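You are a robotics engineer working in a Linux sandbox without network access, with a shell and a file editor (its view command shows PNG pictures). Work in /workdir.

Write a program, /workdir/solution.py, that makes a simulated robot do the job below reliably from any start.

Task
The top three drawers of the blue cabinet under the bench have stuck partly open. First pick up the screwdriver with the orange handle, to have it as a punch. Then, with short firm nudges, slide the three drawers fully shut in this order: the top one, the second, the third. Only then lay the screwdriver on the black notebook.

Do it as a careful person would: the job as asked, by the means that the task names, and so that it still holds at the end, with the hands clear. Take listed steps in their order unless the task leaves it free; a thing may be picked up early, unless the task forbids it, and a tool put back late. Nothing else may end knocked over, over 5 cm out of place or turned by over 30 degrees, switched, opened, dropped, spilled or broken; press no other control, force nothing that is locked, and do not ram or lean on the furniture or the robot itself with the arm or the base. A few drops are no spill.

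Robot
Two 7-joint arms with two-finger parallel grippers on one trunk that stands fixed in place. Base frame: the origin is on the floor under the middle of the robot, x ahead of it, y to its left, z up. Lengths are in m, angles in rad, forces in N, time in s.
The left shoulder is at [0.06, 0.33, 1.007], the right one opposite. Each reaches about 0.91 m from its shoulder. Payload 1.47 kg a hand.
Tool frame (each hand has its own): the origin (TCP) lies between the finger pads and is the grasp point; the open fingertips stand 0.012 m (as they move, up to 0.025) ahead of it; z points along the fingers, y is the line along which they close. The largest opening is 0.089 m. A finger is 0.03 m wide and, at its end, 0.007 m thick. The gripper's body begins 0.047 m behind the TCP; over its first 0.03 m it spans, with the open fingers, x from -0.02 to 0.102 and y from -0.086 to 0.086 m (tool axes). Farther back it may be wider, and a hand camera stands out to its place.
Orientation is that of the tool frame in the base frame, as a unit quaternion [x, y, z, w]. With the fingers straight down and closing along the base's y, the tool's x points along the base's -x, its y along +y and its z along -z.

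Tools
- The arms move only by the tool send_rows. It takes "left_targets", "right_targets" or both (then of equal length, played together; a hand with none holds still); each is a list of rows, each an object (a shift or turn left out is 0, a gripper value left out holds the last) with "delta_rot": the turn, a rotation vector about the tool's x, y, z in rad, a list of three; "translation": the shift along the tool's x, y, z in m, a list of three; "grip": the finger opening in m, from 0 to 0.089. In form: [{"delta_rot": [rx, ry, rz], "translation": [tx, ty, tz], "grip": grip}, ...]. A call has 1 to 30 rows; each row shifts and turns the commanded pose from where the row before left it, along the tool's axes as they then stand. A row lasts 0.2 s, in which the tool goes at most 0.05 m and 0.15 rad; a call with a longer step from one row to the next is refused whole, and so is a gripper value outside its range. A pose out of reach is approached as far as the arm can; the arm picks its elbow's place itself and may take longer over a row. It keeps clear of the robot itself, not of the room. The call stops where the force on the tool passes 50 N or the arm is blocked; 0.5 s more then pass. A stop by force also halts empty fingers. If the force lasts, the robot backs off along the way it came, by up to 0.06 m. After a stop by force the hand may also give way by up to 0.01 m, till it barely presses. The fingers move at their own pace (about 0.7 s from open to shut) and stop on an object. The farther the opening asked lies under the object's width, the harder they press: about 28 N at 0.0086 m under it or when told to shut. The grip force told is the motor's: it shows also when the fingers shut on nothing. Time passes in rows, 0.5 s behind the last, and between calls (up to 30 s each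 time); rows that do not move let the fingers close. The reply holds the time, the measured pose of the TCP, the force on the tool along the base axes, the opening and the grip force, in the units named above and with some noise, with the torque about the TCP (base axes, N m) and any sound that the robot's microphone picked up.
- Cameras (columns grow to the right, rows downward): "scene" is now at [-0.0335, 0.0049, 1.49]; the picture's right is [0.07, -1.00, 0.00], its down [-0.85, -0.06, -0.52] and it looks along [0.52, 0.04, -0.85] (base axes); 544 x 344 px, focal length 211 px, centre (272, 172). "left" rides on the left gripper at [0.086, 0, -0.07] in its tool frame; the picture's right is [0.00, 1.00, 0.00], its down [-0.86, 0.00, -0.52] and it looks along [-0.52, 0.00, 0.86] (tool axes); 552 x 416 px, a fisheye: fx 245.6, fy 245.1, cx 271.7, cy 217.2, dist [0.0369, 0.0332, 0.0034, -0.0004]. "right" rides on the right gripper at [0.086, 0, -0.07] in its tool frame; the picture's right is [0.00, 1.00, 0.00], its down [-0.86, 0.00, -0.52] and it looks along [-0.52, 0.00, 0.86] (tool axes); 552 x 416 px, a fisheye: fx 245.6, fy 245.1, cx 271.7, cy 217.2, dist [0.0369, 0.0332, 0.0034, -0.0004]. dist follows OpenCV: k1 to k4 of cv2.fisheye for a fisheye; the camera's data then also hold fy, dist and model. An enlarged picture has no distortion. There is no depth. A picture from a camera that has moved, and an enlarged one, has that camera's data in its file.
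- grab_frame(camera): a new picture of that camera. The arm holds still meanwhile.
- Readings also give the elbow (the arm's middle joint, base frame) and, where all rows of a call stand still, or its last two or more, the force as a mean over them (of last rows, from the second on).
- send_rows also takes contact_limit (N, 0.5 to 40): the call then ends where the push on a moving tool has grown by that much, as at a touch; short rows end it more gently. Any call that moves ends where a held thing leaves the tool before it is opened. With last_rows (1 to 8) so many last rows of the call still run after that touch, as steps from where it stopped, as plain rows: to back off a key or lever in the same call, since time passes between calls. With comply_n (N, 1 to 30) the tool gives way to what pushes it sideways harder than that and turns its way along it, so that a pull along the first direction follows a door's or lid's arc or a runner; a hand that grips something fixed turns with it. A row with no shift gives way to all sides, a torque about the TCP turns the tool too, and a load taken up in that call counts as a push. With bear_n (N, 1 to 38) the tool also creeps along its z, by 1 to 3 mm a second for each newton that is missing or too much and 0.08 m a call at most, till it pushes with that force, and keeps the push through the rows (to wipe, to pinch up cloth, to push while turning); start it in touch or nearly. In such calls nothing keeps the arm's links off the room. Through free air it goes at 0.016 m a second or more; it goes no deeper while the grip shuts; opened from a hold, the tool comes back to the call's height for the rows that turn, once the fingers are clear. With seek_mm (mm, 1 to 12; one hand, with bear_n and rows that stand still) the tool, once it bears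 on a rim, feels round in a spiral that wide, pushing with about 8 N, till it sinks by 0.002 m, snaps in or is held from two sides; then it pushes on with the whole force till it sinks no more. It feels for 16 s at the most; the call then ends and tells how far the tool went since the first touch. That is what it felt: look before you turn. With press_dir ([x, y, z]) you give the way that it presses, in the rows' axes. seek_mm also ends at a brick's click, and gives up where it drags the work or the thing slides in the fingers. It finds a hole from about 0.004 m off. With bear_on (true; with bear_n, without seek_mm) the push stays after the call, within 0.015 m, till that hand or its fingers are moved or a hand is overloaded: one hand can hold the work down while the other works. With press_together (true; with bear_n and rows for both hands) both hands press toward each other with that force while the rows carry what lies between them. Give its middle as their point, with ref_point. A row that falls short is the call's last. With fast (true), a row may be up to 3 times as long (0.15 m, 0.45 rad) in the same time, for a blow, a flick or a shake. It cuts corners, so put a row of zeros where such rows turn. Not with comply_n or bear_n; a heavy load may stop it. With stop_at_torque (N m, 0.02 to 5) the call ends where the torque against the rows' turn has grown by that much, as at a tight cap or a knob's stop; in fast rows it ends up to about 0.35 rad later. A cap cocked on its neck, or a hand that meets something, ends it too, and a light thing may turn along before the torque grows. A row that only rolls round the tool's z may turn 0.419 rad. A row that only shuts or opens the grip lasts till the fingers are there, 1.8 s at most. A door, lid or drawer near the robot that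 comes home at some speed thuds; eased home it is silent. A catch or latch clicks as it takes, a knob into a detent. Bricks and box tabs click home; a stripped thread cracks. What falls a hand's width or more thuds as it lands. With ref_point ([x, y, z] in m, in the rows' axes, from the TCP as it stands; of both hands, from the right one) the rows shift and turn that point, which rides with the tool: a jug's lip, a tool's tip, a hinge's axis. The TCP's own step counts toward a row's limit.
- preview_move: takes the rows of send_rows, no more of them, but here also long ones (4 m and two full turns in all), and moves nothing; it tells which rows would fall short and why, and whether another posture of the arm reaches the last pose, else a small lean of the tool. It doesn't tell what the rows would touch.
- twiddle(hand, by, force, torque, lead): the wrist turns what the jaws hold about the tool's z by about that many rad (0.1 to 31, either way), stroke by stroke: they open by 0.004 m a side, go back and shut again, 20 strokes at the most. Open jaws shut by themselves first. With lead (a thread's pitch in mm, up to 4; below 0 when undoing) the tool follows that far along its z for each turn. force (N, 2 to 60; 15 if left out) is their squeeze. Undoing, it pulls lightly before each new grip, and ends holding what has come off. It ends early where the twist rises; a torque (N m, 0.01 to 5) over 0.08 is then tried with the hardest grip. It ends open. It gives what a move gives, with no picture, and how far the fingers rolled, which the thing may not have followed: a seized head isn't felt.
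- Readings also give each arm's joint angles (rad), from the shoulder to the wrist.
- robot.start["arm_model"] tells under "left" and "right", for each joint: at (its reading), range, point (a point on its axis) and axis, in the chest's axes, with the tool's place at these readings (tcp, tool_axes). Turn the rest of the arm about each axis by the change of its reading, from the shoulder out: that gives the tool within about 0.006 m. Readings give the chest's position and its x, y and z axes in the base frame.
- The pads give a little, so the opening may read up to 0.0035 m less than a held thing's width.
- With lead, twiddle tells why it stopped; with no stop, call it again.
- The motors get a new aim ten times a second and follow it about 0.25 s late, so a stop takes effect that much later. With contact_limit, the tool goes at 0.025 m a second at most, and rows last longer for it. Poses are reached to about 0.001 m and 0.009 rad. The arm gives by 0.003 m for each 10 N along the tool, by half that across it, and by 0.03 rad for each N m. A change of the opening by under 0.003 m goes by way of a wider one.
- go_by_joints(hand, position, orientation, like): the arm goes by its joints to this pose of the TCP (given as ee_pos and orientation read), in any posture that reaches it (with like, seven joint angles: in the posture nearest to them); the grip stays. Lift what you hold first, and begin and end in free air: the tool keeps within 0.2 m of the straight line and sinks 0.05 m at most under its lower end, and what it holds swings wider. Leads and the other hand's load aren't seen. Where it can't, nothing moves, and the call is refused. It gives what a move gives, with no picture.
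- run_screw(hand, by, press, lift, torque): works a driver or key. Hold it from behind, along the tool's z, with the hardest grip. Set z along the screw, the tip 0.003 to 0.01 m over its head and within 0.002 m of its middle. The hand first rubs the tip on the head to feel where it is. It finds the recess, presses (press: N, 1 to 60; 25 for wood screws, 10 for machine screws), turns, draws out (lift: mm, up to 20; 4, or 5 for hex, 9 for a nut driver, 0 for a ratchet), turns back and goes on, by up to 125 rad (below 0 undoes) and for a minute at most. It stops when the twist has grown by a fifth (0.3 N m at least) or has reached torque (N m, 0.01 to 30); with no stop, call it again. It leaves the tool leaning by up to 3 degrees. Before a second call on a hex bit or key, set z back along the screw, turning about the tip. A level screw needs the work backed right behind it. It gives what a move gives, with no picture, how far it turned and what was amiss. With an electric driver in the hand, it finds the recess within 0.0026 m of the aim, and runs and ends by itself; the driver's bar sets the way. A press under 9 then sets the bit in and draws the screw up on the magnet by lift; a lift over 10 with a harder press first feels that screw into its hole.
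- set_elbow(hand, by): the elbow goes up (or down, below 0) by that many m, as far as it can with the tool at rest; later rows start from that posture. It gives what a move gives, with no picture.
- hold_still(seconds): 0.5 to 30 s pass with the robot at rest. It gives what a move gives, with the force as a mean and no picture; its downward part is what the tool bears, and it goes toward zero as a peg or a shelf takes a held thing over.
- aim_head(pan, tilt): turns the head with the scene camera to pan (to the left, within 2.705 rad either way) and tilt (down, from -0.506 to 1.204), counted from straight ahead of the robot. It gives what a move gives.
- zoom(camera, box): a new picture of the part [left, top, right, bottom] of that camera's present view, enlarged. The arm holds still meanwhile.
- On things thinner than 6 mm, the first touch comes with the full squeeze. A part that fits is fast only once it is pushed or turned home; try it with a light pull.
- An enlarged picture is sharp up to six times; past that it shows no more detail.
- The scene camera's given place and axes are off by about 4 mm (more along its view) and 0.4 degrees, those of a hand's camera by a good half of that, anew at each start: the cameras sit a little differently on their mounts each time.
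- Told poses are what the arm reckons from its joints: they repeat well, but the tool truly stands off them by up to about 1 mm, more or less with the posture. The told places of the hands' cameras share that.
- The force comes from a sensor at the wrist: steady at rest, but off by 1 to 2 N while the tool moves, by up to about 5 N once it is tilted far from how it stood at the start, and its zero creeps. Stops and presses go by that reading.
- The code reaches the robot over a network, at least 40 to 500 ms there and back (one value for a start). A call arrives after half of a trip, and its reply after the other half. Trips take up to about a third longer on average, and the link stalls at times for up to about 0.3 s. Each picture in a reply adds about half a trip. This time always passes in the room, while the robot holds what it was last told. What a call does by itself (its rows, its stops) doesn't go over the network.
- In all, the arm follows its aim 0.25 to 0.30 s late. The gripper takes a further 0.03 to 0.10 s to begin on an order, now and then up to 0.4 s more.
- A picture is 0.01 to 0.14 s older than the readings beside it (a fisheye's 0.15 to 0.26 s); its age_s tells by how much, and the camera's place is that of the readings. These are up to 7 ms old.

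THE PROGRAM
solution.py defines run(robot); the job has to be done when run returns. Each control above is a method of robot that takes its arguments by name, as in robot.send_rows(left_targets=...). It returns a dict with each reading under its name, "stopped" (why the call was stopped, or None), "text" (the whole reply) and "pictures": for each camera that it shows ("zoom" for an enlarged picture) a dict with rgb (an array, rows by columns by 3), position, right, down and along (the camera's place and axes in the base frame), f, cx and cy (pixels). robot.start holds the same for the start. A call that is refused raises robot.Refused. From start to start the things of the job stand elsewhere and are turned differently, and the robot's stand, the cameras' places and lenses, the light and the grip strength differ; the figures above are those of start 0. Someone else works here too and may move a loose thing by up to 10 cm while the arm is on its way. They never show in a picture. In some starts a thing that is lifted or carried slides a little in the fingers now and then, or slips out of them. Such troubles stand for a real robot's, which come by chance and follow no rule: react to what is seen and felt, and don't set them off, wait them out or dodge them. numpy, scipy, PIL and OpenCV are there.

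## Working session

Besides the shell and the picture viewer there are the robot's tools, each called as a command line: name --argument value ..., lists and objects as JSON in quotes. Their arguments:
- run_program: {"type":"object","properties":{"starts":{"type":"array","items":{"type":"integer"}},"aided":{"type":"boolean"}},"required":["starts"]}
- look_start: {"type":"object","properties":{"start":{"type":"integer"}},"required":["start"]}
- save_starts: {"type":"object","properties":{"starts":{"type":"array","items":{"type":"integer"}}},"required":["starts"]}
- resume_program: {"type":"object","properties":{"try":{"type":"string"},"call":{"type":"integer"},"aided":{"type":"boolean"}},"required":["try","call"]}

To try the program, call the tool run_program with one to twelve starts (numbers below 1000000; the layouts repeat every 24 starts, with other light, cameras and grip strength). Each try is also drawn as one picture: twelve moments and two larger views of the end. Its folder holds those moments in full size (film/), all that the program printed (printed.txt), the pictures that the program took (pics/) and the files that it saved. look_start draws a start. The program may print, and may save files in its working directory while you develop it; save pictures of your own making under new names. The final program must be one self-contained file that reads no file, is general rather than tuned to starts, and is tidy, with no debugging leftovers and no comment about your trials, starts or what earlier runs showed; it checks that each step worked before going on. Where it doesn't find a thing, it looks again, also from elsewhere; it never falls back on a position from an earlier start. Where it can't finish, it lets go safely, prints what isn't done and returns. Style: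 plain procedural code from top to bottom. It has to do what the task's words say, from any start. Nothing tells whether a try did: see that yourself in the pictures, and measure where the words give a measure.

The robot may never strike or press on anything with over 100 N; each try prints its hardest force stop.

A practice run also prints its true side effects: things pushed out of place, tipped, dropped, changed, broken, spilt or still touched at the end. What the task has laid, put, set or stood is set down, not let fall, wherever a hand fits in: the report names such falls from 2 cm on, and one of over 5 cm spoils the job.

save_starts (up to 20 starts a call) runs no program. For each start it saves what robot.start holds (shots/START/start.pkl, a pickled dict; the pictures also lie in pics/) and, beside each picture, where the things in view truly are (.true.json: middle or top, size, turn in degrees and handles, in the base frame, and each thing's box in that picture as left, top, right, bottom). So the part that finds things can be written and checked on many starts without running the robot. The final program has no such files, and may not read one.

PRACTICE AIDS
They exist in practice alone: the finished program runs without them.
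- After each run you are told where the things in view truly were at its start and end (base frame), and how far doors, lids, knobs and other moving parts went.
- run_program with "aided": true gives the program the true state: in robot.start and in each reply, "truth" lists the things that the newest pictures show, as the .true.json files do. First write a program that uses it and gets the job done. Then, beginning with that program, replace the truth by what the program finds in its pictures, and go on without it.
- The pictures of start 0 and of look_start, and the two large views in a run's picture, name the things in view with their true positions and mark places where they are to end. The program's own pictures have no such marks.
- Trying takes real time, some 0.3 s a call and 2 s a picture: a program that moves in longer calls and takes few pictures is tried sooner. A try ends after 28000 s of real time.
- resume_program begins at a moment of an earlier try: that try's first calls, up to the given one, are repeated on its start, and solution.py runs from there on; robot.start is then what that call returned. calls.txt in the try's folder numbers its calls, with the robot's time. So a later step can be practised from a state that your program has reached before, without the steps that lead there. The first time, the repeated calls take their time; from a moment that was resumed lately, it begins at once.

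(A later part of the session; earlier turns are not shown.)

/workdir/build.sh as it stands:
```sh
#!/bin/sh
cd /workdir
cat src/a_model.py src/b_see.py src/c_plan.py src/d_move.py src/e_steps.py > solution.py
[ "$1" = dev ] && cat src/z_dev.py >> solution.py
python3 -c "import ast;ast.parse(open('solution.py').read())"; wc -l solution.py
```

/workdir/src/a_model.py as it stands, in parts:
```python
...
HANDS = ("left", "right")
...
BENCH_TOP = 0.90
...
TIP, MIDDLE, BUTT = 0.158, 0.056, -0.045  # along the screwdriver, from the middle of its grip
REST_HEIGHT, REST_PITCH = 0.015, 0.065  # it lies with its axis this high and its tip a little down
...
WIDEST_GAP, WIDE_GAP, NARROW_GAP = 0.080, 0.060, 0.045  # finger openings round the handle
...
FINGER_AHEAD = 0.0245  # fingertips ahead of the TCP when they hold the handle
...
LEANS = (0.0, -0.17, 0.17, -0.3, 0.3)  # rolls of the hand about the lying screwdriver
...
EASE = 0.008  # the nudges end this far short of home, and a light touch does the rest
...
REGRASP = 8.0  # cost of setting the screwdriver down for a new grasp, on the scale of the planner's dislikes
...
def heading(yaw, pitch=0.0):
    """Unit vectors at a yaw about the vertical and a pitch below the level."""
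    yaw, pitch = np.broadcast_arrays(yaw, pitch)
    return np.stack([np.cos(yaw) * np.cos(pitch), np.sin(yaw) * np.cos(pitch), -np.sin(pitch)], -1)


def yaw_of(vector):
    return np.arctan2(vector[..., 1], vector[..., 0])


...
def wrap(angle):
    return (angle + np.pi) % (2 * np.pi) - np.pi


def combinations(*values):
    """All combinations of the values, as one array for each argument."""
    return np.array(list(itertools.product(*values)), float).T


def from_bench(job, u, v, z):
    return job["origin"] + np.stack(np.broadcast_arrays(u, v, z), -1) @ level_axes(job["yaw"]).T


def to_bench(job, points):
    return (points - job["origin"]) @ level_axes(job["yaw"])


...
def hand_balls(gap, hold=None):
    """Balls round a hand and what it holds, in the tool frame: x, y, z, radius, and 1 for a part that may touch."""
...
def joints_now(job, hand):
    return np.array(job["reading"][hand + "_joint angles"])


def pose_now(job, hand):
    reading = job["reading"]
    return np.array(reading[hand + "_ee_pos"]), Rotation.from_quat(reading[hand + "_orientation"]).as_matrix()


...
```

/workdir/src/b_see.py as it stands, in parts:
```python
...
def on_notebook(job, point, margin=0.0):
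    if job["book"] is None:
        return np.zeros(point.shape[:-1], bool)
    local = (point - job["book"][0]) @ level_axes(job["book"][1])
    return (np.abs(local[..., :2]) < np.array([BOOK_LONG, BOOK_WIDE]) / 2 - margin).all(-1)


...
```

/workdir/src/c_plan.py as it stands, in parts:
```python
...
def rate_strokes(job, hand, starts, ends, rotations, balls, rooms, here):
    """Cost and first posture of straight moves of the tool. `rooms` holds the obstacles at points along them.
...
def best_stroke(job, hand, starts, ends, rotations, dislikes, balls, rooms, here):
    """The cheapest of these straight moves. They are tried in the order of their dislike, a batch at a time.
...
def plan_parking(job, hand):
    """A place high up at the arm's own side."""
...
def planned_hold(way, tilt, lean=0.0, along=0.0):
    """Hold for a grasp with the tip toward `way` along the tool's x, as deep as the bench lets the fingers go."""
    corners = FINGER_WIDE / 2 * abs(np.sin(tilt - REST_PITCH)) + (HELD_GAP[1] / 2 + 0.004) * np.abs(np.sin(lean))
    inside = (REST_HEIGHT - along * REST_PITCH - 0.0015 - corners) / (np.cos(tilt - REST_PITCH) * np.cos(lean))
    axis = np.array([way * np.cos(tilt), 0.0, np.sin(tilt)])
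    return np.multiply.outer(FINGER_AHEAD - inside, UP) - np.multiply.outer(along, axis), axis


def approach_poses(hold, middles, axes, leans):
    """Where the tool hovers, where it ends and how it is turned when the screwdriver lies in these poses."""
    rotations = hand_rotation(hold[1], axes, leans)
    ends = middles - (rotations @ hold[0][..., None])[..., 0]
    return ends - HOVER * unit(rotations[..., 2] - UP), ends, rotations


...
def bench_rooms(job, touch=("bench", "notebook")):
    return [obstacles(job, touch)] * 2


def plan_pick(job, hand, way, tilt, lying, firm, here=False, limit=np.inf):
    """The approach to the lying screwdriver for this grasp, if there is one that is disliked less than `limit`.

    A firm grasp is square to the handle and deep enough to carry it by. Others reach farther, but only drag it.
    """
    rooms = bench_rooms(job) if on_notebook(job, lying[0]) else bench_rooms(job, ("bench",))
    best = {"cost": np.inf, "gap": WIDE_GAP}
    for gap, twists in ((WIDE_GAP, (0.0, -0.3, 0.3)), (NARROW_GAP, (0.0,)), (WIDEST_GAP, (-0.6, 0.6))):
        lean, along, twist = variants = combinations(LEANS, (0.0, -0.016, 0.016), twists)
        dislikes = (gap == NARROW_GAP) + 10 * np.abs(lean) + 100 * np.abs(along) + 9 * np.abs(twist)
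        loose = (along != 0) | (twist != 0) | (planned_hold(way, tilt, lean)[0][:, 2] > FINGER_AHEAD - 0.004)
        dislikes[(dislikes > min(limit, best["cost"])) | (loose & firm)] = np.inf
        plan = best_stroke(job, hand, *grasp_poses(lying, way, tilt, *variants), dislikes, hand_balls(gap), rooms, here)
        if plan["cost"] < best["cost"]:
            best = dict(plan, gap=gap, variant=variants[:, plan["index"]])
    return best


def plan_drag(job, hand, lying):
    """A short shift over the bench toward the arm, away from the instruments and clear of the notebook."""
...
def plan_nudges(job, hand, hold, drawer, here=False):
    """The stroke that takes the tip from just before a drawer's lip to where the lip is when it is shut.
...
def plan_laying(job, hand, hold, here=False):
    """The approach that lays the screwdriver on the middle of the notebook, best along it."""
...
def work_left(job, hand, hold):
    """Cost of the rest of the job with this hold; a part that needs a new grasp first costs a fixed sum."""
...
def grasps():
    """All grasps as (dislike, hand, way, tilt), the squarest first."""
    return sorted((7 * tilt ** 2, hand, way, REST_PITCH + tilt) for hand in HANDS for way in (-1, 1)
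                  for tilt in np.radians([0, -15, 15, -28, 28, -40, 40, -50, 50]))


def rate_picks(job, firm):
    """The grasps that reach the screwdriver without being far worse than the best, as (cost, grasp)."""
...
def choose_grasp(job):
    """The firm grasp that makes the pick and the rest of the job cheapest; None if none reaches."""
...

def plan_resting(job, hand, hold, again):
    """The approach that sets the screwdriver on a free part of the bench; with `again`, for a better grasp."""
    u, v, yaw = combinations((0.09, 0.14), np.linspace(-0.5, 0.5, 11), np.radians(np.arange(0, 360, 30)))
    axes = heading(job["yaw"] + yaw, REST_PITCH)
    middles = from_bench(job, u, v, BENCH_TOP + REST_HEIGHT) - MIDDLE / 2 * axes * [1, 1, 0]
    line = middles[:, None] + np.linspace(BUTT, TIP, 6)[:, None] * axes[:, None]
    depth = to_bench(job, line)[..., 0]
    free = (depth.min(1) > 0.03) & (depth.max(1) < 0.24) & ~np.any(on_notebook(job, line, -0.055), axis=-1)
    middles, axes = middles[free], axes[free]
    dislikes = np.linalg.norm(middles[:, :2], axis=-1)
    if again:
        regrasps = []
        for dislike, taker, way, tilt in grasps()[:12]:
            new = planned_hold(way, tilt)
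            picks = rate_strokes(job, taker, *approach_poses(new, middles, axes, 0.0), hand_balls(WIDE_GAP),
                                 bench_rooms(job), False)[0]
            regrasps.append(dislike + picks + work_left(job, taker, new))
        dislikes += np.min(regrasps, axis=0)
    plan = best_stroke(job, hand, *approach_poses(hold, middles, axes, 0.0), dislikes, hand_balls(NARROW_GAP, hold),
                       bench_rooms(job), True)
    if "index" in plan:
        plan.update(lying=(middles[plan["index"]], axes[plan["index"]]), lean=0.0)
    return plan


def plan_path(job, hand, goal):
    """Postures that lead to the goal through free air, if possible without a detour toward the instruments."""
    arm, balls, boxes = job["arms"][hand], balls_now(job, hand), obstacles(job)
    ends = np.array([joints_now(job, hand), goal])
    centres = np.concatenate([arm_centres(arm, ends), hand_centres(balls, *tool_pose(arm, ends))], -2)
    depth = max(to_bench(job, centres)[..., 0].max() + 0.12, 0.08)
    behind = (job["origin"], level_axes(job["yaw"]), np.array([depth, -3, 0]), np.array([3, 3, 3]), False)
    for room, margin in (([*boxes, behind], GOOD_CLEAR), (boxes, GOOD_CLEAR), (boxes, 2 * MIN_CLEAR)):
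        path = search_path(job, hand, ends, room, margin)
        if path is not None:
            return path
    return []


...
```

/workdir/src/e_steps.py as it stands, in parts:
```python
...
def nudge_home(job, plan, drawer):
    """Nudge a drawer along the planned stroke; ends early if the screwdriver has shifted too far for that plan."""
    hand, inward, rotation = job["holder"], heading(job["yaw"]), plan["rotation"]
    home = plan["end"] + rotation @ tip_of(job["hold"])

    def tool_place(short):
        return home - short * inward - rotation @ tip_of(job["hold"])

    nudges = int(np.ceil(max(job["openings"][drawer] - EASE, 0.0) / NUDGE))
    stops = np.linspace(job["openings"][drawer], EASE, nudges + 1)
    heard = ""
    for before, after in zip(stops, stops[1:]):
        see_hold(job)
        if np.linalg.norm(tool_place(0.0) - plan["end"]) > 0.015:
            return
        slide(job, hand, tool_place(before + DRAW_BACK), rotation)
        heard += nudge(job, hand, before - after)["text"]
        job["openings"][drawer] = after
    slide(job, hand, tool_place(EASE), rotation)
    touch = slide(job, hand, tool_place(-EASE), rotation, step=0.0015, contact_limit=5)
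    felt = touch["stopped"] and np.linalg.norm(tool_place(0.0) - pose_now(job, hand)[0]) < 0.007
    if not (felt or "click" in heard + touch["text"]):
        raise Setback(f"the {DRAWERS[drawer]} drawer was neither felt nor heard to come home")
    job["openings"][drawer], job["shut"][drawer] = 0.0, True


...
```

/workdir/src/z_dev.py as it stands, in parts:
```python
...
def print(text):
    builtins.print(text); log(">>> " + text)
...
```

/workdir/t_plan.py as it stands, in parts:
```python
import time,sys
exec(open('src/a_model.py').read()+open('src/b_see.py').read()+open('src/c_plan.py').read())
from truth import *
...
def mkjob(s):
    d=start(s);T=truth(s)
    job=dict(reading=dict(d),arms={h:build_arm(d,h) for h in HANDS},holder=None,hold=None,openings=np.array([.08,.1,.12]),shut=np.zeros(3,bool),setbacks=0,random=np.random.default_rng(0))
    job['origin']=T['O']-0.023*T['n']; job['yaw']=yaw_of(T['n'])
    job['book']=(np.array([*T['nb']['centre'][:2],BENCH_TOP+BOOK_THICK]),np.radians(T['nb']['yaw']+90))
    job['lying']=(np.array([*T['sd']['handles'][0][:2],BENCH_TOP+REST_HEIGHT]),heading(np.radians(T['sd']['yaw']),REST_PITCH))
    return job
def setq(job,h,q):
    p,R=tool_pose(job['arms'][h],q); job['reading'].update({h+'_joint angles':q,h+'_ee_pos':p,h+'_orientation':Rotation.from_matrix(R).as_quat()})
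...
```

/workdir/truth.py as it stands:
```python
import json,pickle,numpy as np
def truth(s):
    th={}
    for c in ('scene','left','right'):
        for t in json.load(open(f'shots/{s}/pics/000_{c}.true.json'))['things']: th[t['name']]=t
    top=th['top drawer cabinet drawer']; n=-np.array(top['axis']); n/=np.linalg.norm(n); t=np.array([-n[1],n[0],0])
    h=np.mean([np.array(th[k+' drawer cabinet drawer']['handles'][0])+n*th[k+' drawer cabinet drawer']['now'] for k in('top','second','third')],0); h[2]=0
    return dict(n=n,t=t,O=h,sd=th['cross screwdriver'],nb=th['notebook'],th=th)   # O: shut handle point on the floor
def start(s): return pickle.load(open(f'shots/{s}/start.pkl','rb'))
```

```bash
cd /workdir && python3 - <<'E'
def sub(f,a,b):
    s=open(f).read(); assert s.count(a)==1,(f,a,s.count(a)); open(f,'w').write(s.replace(a,b))
s=open('src/c_plan.py').read()
i=s.index('def plan_resting'); j=s.index('def plan_path')
s=s[:i]+'''def free_places(job):
    """Poses in which the screwdriver lies on the bench, clear of its edge, the instruments and the notebook."""
    u, v, yaw = combinations((0.05, 0.09, 0.13, 0.18), np.linspace(-0.5, 0.5, 11), np.radians(np.arange(0, 360, 30)))
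    middles, axes = from_bench(job, u, v, BENCH_TOP + REST_HEIGHT), heading(job["yaw"] + yaw, REST_PITCH)
    line = middles[:, None] + np.linspace(BUTT, TIP, 6)[:, None] * axes[:, None]
    depth = to_bench(job, line)[..., 0]
    free = (depth.min(1) > 0.02) & (depth.max(1) < 0.24) & ~np.any(on_notebook(job, line, -0.055), axis=-1)
    return middles[free], axes[free]


def plan_resting(job, hand, hold, again):
    """The approach that sets the screwdriver on a free part of the bench; with `again`, for the best new grasp."""
    middles, axes = free_places(job)
    place, lean = np.repeat(np.arange(len(middles)), len(LEANS)), np.tile(LEANS, len(middles))
    middles, axes, rooms = middles[place], axes[place], bench_rooms(job)
    strokes, balls = approach_poses(hold, middles, axes, lean), hand_balls(NARROW_GAP, hold)
    dislikes = 8 * np.abs(lean) + 10 * np.abs(to_bench(job, middles)[:, 0] - 0.11)
    if again:
        costs = dislikes + rate_strokes(job, hand, *strokes, balls, rooms, True)[0]
        costs, best = costs.reshape(-1, len(LEANS)).min(1)[place] + 10 * np.abs(lean), (np.inf, 0)
        for dislike, taker, way, tilt in grasps():
            new = planned_hold(way, tilt, lean)
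            pick = best_stroke(job, taker, *approach_poses(new, middles, axes, lean),
                               np.where(deep_enough(new) & (dislike + costs < best[0]), dislike + costs, np.inf),
                               hand_balls(WIDE_GAP), rooms, False)
            if pick["cost"] < best[0]:
                best = min(best, (pick["cost"] + work_left(job, taker, planned_hold(way, tilt)), pick["index"]))
        dislikes += 3 * REGRASP * (place != place[best[1]])
    plan = best_stroke(job, hand, *strokes, dislikes, balls, rooms, True)
    if "index" in plan:
        plan.update(lying=(middles[plan["index"]], axes[plan["index"]]), lean=lean[plan["index"]])
    return plan


'''+s[j:]
open('src/c_plan.py','w').write(s)
sub('src/c_plan.py','''def approach_poses(hold''','''def deep_enough(hold):
    return hold[0][..., 2] < FINGER_AHEAD - 0.004


def approach_poses(hold''')
sub('src/c_plan.py','(planned_hold(way, tilt, lean)[0][:, 2] > FINGER_AHEAD - 0.004)','~deep_enough(planned_hold(way, tilt, lean))')
sub('src/e_steps.py','tool_place(-EASE), rotation, step=0.0015','tool_place(-2 * EASE), rotation, step=0.0015')
sub('src/e_steps.py','pose_now(job, hand)[0]) < 0.007','pose_now(job, hand)[0]) < 0.012')
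E
cat > t_chain.py <<'E'
"""plan-level simulation of the whole job"""
import time,sys
exec(open('t_plan.py').read().split("if __name__")[0])
def chain(job):
    out=[]; worst=0
    for h in HANDS:
        p=plan_parking(job,h); setq(job,h,p['joints'])
    parked={h:joints_now(job,h) for h in HANDS}
    for step in range(14):
        t0=time.process_time()
        if job['holder'] is None:
            for h in HANDS: setq(job,h,parked[h])
            g=choose_grasp(job)
            if g is None:
                picks=rate_picks(job,False)
                if not picks: return out+['NO GRASP'],False,worst
                g=picks[0][1]; pk=plan_pick(job,*g,job['lying'],False,True); sh=plan_drag(job,g[0],job['lying'])
                job['lying']=(job['lying'][0]+sh,heading(yaw_of(job['lying'][1])+0.5*pk['variant'][2],REST_PITCH)); out.append(f'drag{np.linalg.norm(sh):.2f}')
            else:
                pk=plan_pick(job,*g,job['lying'],True,True)
                if not np.isfinite(pk['cost']): return out+['PICK inf here'],False,worst
                job['holder']=g[0]; job['hold']=planned_hold(*g[1:],pk['variant'][0]); setq(job,g[0],pk['joints'])
                out.append(f"pick {g[0][0]}{g[1]:+d} {np.degrees(g[2]-REST_PITCH):.0f} ({pk['cost']:.1f})")
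        else:
            h=job['holder']
            if not job['shut'].all():
                k=int(np.argmin(job['shut'])); p=plan_nudges(job,h,job['hold'],k,True)
                if abs(job['hold'][1][2])>0.85: p={'cost':np.inf}
                if np.isfinite(p['cost']):
                    out.append(f"n{k}({p['cost']:.1f} dq{np.linalg.norm(p['joints']-joints_now(job,h)):.1f})"); job['shut'][k]=True; job['openings'][k]=0; setq(job,h,p['joints'])
            else:
                p=plan_laying(job,h,job['hold'],True)
                if np.isfinite(p['cost']): return out+[f"lay({p['cost']:.1f})"],True,worst
            if not np.isfinite(p['cost']):
                p=plan_resting(job,h,job['hold'],True)
                if not np.isfinite(p['cost']): return out+['NO REST'],False,worst
                b=to_bench(job,p['lying'][0]); out.append(f"REST u{b[0]:.2f} v{b[1]:.2f} y{np.degrees(wrap(yaw_of(p['lying'][1])-job['yaw'])):.0f} l{p['lean']}")
                r=job['random']; job['lying']=(p['lying'][0]+r.normal(0,0.004,3)*[1,1,0],heading(yaw_of(p['lying'][1])+r.normal(0,0.03),REST_PITCH)); job['holder']=None
        worst=max(worst,time.process_time()-t0)
    return out+['LOOP'],False,worst
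if __name__=='__main__':
    if sys.argv[1]=='base':
        for s in map(int,sys.argv[2:]):
            o,ok,w=chain(mkjob(s)); print(s,'OK' if ok else 'FAIL',*o,f'{w:.0f}s',flush=True)
    else:
        mode,seed,N=sys.argv[1],int(sys.argv[2]),int(sys.argv[3]); rng=np.random.default_rng(seed); bad=0
        for k in range(N):
            s=k%24 if len(sys.argv)<5 else int(sys.argv[4+k%(len(sys.argv)-4)]); job=mkjob(s); m0,a0=job['lying']
            while True:
                if mode=='move':
                    mid=m0+rng.uniform(0.05,0.1)*heading(rng.uniform(0,2*np.pi)); ax=heading(yaw_of(a0)+rng.uniform(-0.2,0.2),REST_PITCH)
                else:
                    mid=m0+rng.uniform(0.0,0.2)*heading(rng.uniform(0,2*np.pi)); ax=heading(yaw_of(a0)+rng.uniform(-1.2,1.2),REST_PITCH)
                d=to_bench(job,mid+np.array([[BUTT],[TIP],[0.0]])*ax)[:,0]
                if d[0]<0.262 and d[1]<0.275 and d[2]<0.26 and d[2]>0.015 and d[0]>0.0 and d[1]>-0.08 and not np.any(on_notebook(job,mid+np.linspace(BUTT,TIP,9)[:,None]*ax,-0.018)): break
            job['lying']=(mid,ax); b=to_bench(job,mid); o,ok,w=chain(job); bad+=not ok
            if not ok or len(o)>5: print(s,f'u {b[0]:.3f} v {b[1]:.3f} yaw {np.degrees(wrap(yaw_of(ax)-job["yaw"])):.0f}','OK' if ok else 'FAIL',*o,f'{w:.0f}s',flush=True)
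        print('bad',bad,'of',N)
E
export OMP_NUM_THREADS=1 OPENBLAS_NUM_THREADS=1; (python3 t_chain.py base $(seq 0 11) > /tmp/c0.txt 2>&1 &  python3 t_chain.py base $(seq 12 23) > /tmp/c1.txt 2>&1; wait); cat /tmp/c0.txt /tmp/c1.txt
```

```text
0 OK pick r+1 15 (0.9) n0(0.5 dq2.5) n1(0.1 dq0.3) n2(0.2 dq0.3) lay(0.7) 5s
1 OK pick l+1 28 (1.0) n0(0.7 dq2.3) n1(0.8 dq0.6) n2(1.3 dq0.3) lay(0.5) 9s
2 OK pick r+1 0 (5.3) n0(0.7 dq1.7) n1(1.3 dq0.7) n2(0.8 dq3.5) lay(3.0) 6s
3 OK pick r-1 -40 (1.0) REST u0.05 v0.00 y-90 l0.0 pick l+1 15 (2.6) n0(0.6 dq2.5) n1(0.3 dq0.6) n2(0.4 dq0.6) lay(0.5) 12s
4 OK pick r+1 0 (0.6) n0(0.8 dq2.0) n1(1.6 dq0.6) n2(0.5 dq1.4) lay(2.1) 7s
5 OK pick r+1 15 (0.5) n0(0.6 dq1.3) n1(1.7 dq3.4) n2(0.4 dq1.0) lay(0.9) 10s
6 OK pick r-1 -28 (1.8) n0(2.5 dq3.1) n1(1.8 dq0.4) n2(1.7 dq0.5) REST u0.05 v0.20 y-90 l0.17 pick l+1 15 (3.0) lay(0.1) 3s
7 OK pick r+1 15 (1.0) n0(1.5 dq2.1) n1(3.2 dq1.1) n2(0.4 dq0.6) lay(0.7) 8s
8 OK pick l-1 -15 (0.8) n0(0.9 dq2.4) n1(1.9 dq0.5) n2(1.8 dq1.8) lay(0.5) 12s
9 OK pick r+1 0 (1.1) n0(0.6 dq1.2) n1(1.4 dq0.7) n2(1.0 dq3.7) lay(1.7) 10s
10 OK pick r+1 15 (0.5) n0(0.9 dq1.4) n1(2.1 dq1.7) n2(0.6 dq0.5) lay(0.7) 8s
11 OK pick r+1 15 (0.7) n0(0.8 dq2.0) n1(1.7 dq3.3) n2(0.8 dq1.2) lay(1.8) 12s
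12 OK pick r-1 0 (0.9) n0(0.8 dq2.3) n1(1.4 dq0.4) n2(1.0 dq3.9) lay(0.8) 4s
13 OK pick l-1 -15 (0.9) n0(1.0 dq3.1) n1(1.8 dq0.5) n2(1.6 dq1.8) lay(0.5) 9s
14 OK pick r+1 0 (0.9) n0(0.5 dq2.3) n1(0.3 dq0.2) n2(0.2 dq0.8) REST u0.05 v0.00 y-60 l0.0 pick l+1 15 (0.8) lay(0.4) 6s
15 OK pick l+1 15 (1.1) n0(0.7 dq3.5) n1(0.1 dq0.4) n2(0.1 dq0.4) lay(1.2) 6s
16 OK pick r+1 28 (0.6) n0(1.2 dq1.9) n1(2.3 dq0.3) n2(1.3 dq3.8) lay(1.3) 7s
17 OK pick r+1 0 (1.4) n0(0.8 dq2.0) n1(1.3 dq0.6) n2(0.9 dq3.7) lay(0.7) 4s
18 OK pick l+1 0 (2.8) n0(0.7 dq2.9) n1(0.4 dq0.3) n2(0.8 dq1.0) lay(0.5) 10s
19 OK pick r+1 15 (0.8) n0(1.1 dq3.5) n1(1.4 dq4.1) n2(0.7 dq0.3) lay(2.9) 9s
20 OK pick r+1 28 (1.5) n0(0.7 dq2.2) n1(0.5 dq0.4) n2(0.3 dq0.4) lay(4.2) 8s
21 OK pick r-1 15 (0.6) n0(0.6 dq1.2) n1(2.3 dq0.3) n2(1.2 dq4.0) lay(0.8) 14s
22 OK pick l-1 -15 (3.9) n0(0.9 dq3.1) n1(0.7 dq0.4) n2(0.3 dq0.6) lay(0.5) 2s
23 OK pick r+1 15 (2.5) n0(0.8 dq1.9) n1(1.1 dq0.3) n2(0.5 dq1.3) lay(0.6) 5s
```

```bash
cd /workdir && export OMP_NUM_THREADS=1 OPENBLAS_NUM_THREADS=1; (python3 t_chain.py move 1 96 > /tmp/m0.txt 2>&1 &  python3 t_chain.py drop 2 96 > /tmp/m1.txt 2>&1; wait); cat /tmp/m0.txt /tmp/m1.txt
```

```text
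Still running in the background as job /tmp/bash_jobs.1000/10ece061bc24 (pid 6068).
```

```bash
cat /tmp/m0.txt /tmp/m1.txt | sed 's/ dq[0-9.]*//g' | cut -c1-220
```

```text
3 u 0.188 v -0.034 yaw -129 OK pick r-1 -28 (1.5) n0(2.6) n1(1.8) n2(1.8) REST u0.05 v0.00 y-90 l0.0 pick l+1 28 (1.0) lay(0.3) 4s
6 u 0.089 v 0.138 yaw -169 OK pick r-1 -15 (3.2) n0(0.7) n1(0.6) n2(0.4) REST u0.05 v-0.20 y60 l-0.17 pick r+1 28 (0.7) lay(1.4) 4s
14 u 0.058 v -0.098 yaw 38 OK pick r+1 0 (0.9) n0(0.5) n1(0.3) n2(0.2) REST u0.05 v0.00 y-60 l0.0 pick l+1 15 (0.8) lay(0.4) 7s
19 u 0.109 v 0.061 yaw -154 OK pick r-1 0 (1.4) n0(0.8) n1(0.5) n2(0.5) REST u0.09 v0.00 y-30 l0.0 pick r+1 28 (1.2) lay(0.6) 9s
22 u 0.231 v -0.338 yaw 92 OK drag0.10 pick l-1 -15 (1.5) n0(0.8) n1(0.8) n2(0.3) lay(0.6) 4s
3 u 0.135 v -0.010 yaw -127 OK pick r-1 -15 (2.8) n0(0.7) n1(0.6) n2(0.6) REST u0.05 v-0.30 y-90 l0.0 pick r+1 28 (1.1) lay(0.8) 4s
6 u 0.088 v 0.114 yaw 173 OK pick r-1 -15 (2.9) n0(0.6) n1(0.6) n2(0.4) REST u0.05 v-0.20 y60 l-0.17 pick r+1 28 (0.7) lay(1.4) 5s
14 u 0.043 v -0.109 yaw 23 OK pick r+1 0 (0.9) n0(0.5) n1(0.3) n2(0.3) REST u0.05 v0.00 y-60 l0.0 pick l+1 15 (0.8) lay(0.4) 6s
3 u 0.182 v 0.087 yaw -123 OK drag0.10 pick l+1 0 (4.2) n0(0.5) n1(0.3) n2(0.3) lay(1.5) 5s
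6 u 0.166 v 0.069 yaw 174 OK pick r-1 -28 (1.6) n0(2.5) n1(1.8) n2(1.7) REST u0.05 v0.20 y-90 l0.17 pick l+1 15 (3.0) lay(0.1) 3s
14 u 0.095 v -0.172 yaw 21 OK pick r+1 0 (0.9) n0(0.5) n1(0.3) n2(0.3) REST u0.05 v0.00 y-60 l0.0 pick l+1 15 (0.8) lay(0.4) 6s
1 u 0.178 v -0.117 yaw -76 OK pick r+1 0 (4.1) n0(0.5) n1(0.4) n2(0.3) REST u0.05 v-0.10 y-60 l0.0 pick l+1 15 (0.8) lay(0.5) 3s
6 u 0.095 v 0.054 yaw -178 OK pick r-1 -15 (1.2) n0(0.7) n1(0.6) n2(0.4) REST u0.05 v-0.20 y60 l-0.17 pick r+1 28 (0.7) lay(1.4) 5s
13 u 0.185 v 0.136 yaw -175 OK drag0.10 pick l+1 0 (0.7) n0(0.9) n1(1.4) n2(1.9) lay(0.7) 12s
14 u 0.113 v -0.152 yaw 39 OK pick r+1 0 (1.0) n0(0.5) n1(0.3) n2(0.2) REST u0.05 v0.00 y-60 l0.0 pick l+1 15 (0.8) lay(0.4) 6s
19 u 0.126 v 0.035 yaw -143 OK pick r-1 0 (1.0) n0(0.8) n1(0.5) n2(0.5) REST u0.09 v0.00 y-30 l0.0 pick r+1 28 (1.2) lay(0.6) 10s
20 u 0.142 v -0.350 yaw 94 OK pick r-1 -15 (0.8) n0(0.7) n1(0.4) n2(0.2) REST u0.05 v0.10 y-90 l0.0 pick l+1 15 (0.7) lay(0.3) 7s
bad 0 of 96
3 u 0.130 v -0.045 yaw -135 OK pick r-1 -15 (1.3) n0(0.7) n1(0.6) n2(0.6) REST u0.05 v-0.30 y-90 l0.0 pick r+1 28 (1.1) lay(0.8) 4s
6 u 0.183 v 0.105 yaw -155 OK pick r-1 -40 (1.1) REST u0.05 v0.20 y-90 l0.0 pick l+1 15 (2.9) n0(0.7) n1(0.6) n2(1.4) lay(0.7) 12s
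14 u 0.079 v -0.207 yaw 70 OK pick r+1 0 (1.0) n0(0.4) n1(0.3) n2(0.1) REST u0.05 v0.00 y-60 l0.0 pick l+1 15 (0.8) lay(0.4) 9s
20 u 0.064 v -0.267 yaw 120 OK pick r+1 0 (1.1) n0(0.4) n1(0.3) n2(0.1) REST u0.05 v0.00 y-60 l0.0 pick l+1 15 (0.8) lay(0.4) 7s
1 u 0.073 v -0.261 yaw -110 OK pick r+1 0 (0.6) n0(0.5) n1(0.5) n2(0.3) REST u0.05 v-0.10 y-60 l0.0 pick l+1 15 (0.8) lay(0.5) 7s
3 u 0.149 v -0.037 yaw 179 OK pick r-1 -15 (3.1) n0(0.7) n1(0.6) n2(0.2) REST u0.05 v-0.30 y90 l0.0 pick r+1 28 (0.7) lay(0.7) 5s
6 u 0.106 v -0.054 yaw -147 OK pick r-1 -15 (1.1) n0(0.6) n1(0.7) n2(0.7) REST u0.05 v0.00 y-60 l0.17 pick r+1 28 (1.1) lay(1.5) 4s
14 u 0.219 v -0.226 yaw 98 OK pick r+1 0 (4.6) n0(0.4) n1(0.3) n2(0.2) REST u0.05 v0.00 y-60 l0.0 pick l+1 15 (0.8) lay(0.4) 3s
16 u 0.167 v -0.121 yaw -157 OK pick r-1 0 (0.8) n0(0.8) n1(1.3) n2(1.0) REST u0.13 v0.10 y120 l0.0 pick l-1 0 (0.9) lay(0.4) 5s
1 u 0.155 v -0.172 yaw -122 OK pick r-1 -15 (0.8) n0(0.7) n1(0.6) n2(0.5) REST u0.05 v-0.10 y-60 l0.0 pick l+1 15 (0.8) lay(0.4) 5s
6 u 0.162 v 0.110 yaw -154 OK pick r-1 -28 (1.6) n0(2.6) n1(1.8) n2(1.7) REST u0.05 v0.20 y-90 l0.17 pick l+1 15 (3.0) lay(0.1) 4s
14 u 0.036 v -0.157 yaw 70 OK pick r+1 0 (1.0) n0(0.4) n1(0.3) n2(0.2) REST u0.05 v0.00 y-60 l0.0 pick l+1 15 (0.8) lay(0.4) 9s
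19 u 0.181 v 0.013 yaw -122 OK pick r-1 0 (1.0) n0(0.7) n1(0.5) n2(0.5) REST u0.09 v0.00 y-30 l0.0 pick r+1 28 (1.2) lay(0.6) 6s
3 u 0.190 v -0.003 yaw -142 OK pick r-1 -28 (1.4) n0(2.6) n1(1.8) n2(1.5) REST u0.05 v-0.30 y90 l0.0 pick r+1 28 (0.7) lay(0.7) 4s
6 u 0.223 v -0.001 yaw -135 OK drag0.10 pick r-1 -15 (2.8) n0(0.6) n1(0.7) n2(0.7) REST u0.05 v0.20 y-90 l0.17 pick l+1 15 (2.8) lay(0.1) 5s
14 u 0.124 v -0.063 yaw 92 OK pick r+1 0 (1.7) n0(0.5) n1(0.3) n2(0.2) REST u0.05 v0.00 y-60 l0.0 pick l+1 15 (0.8) lay(0.4) 8s
18 u 0.231 v 0.141 yaw -104 OK pick r-1 -40 (3.1) REST u0.05 v0.20 y-60 l0.0 pick l+1 0 (0.8) n0(0.6) n1(0.5) n2(0.8) lay(0.7) 17s
bad 0 of 96
```

```bash
cd /workdir && ./build.sh dev
```

```text
1342 solution.py
```

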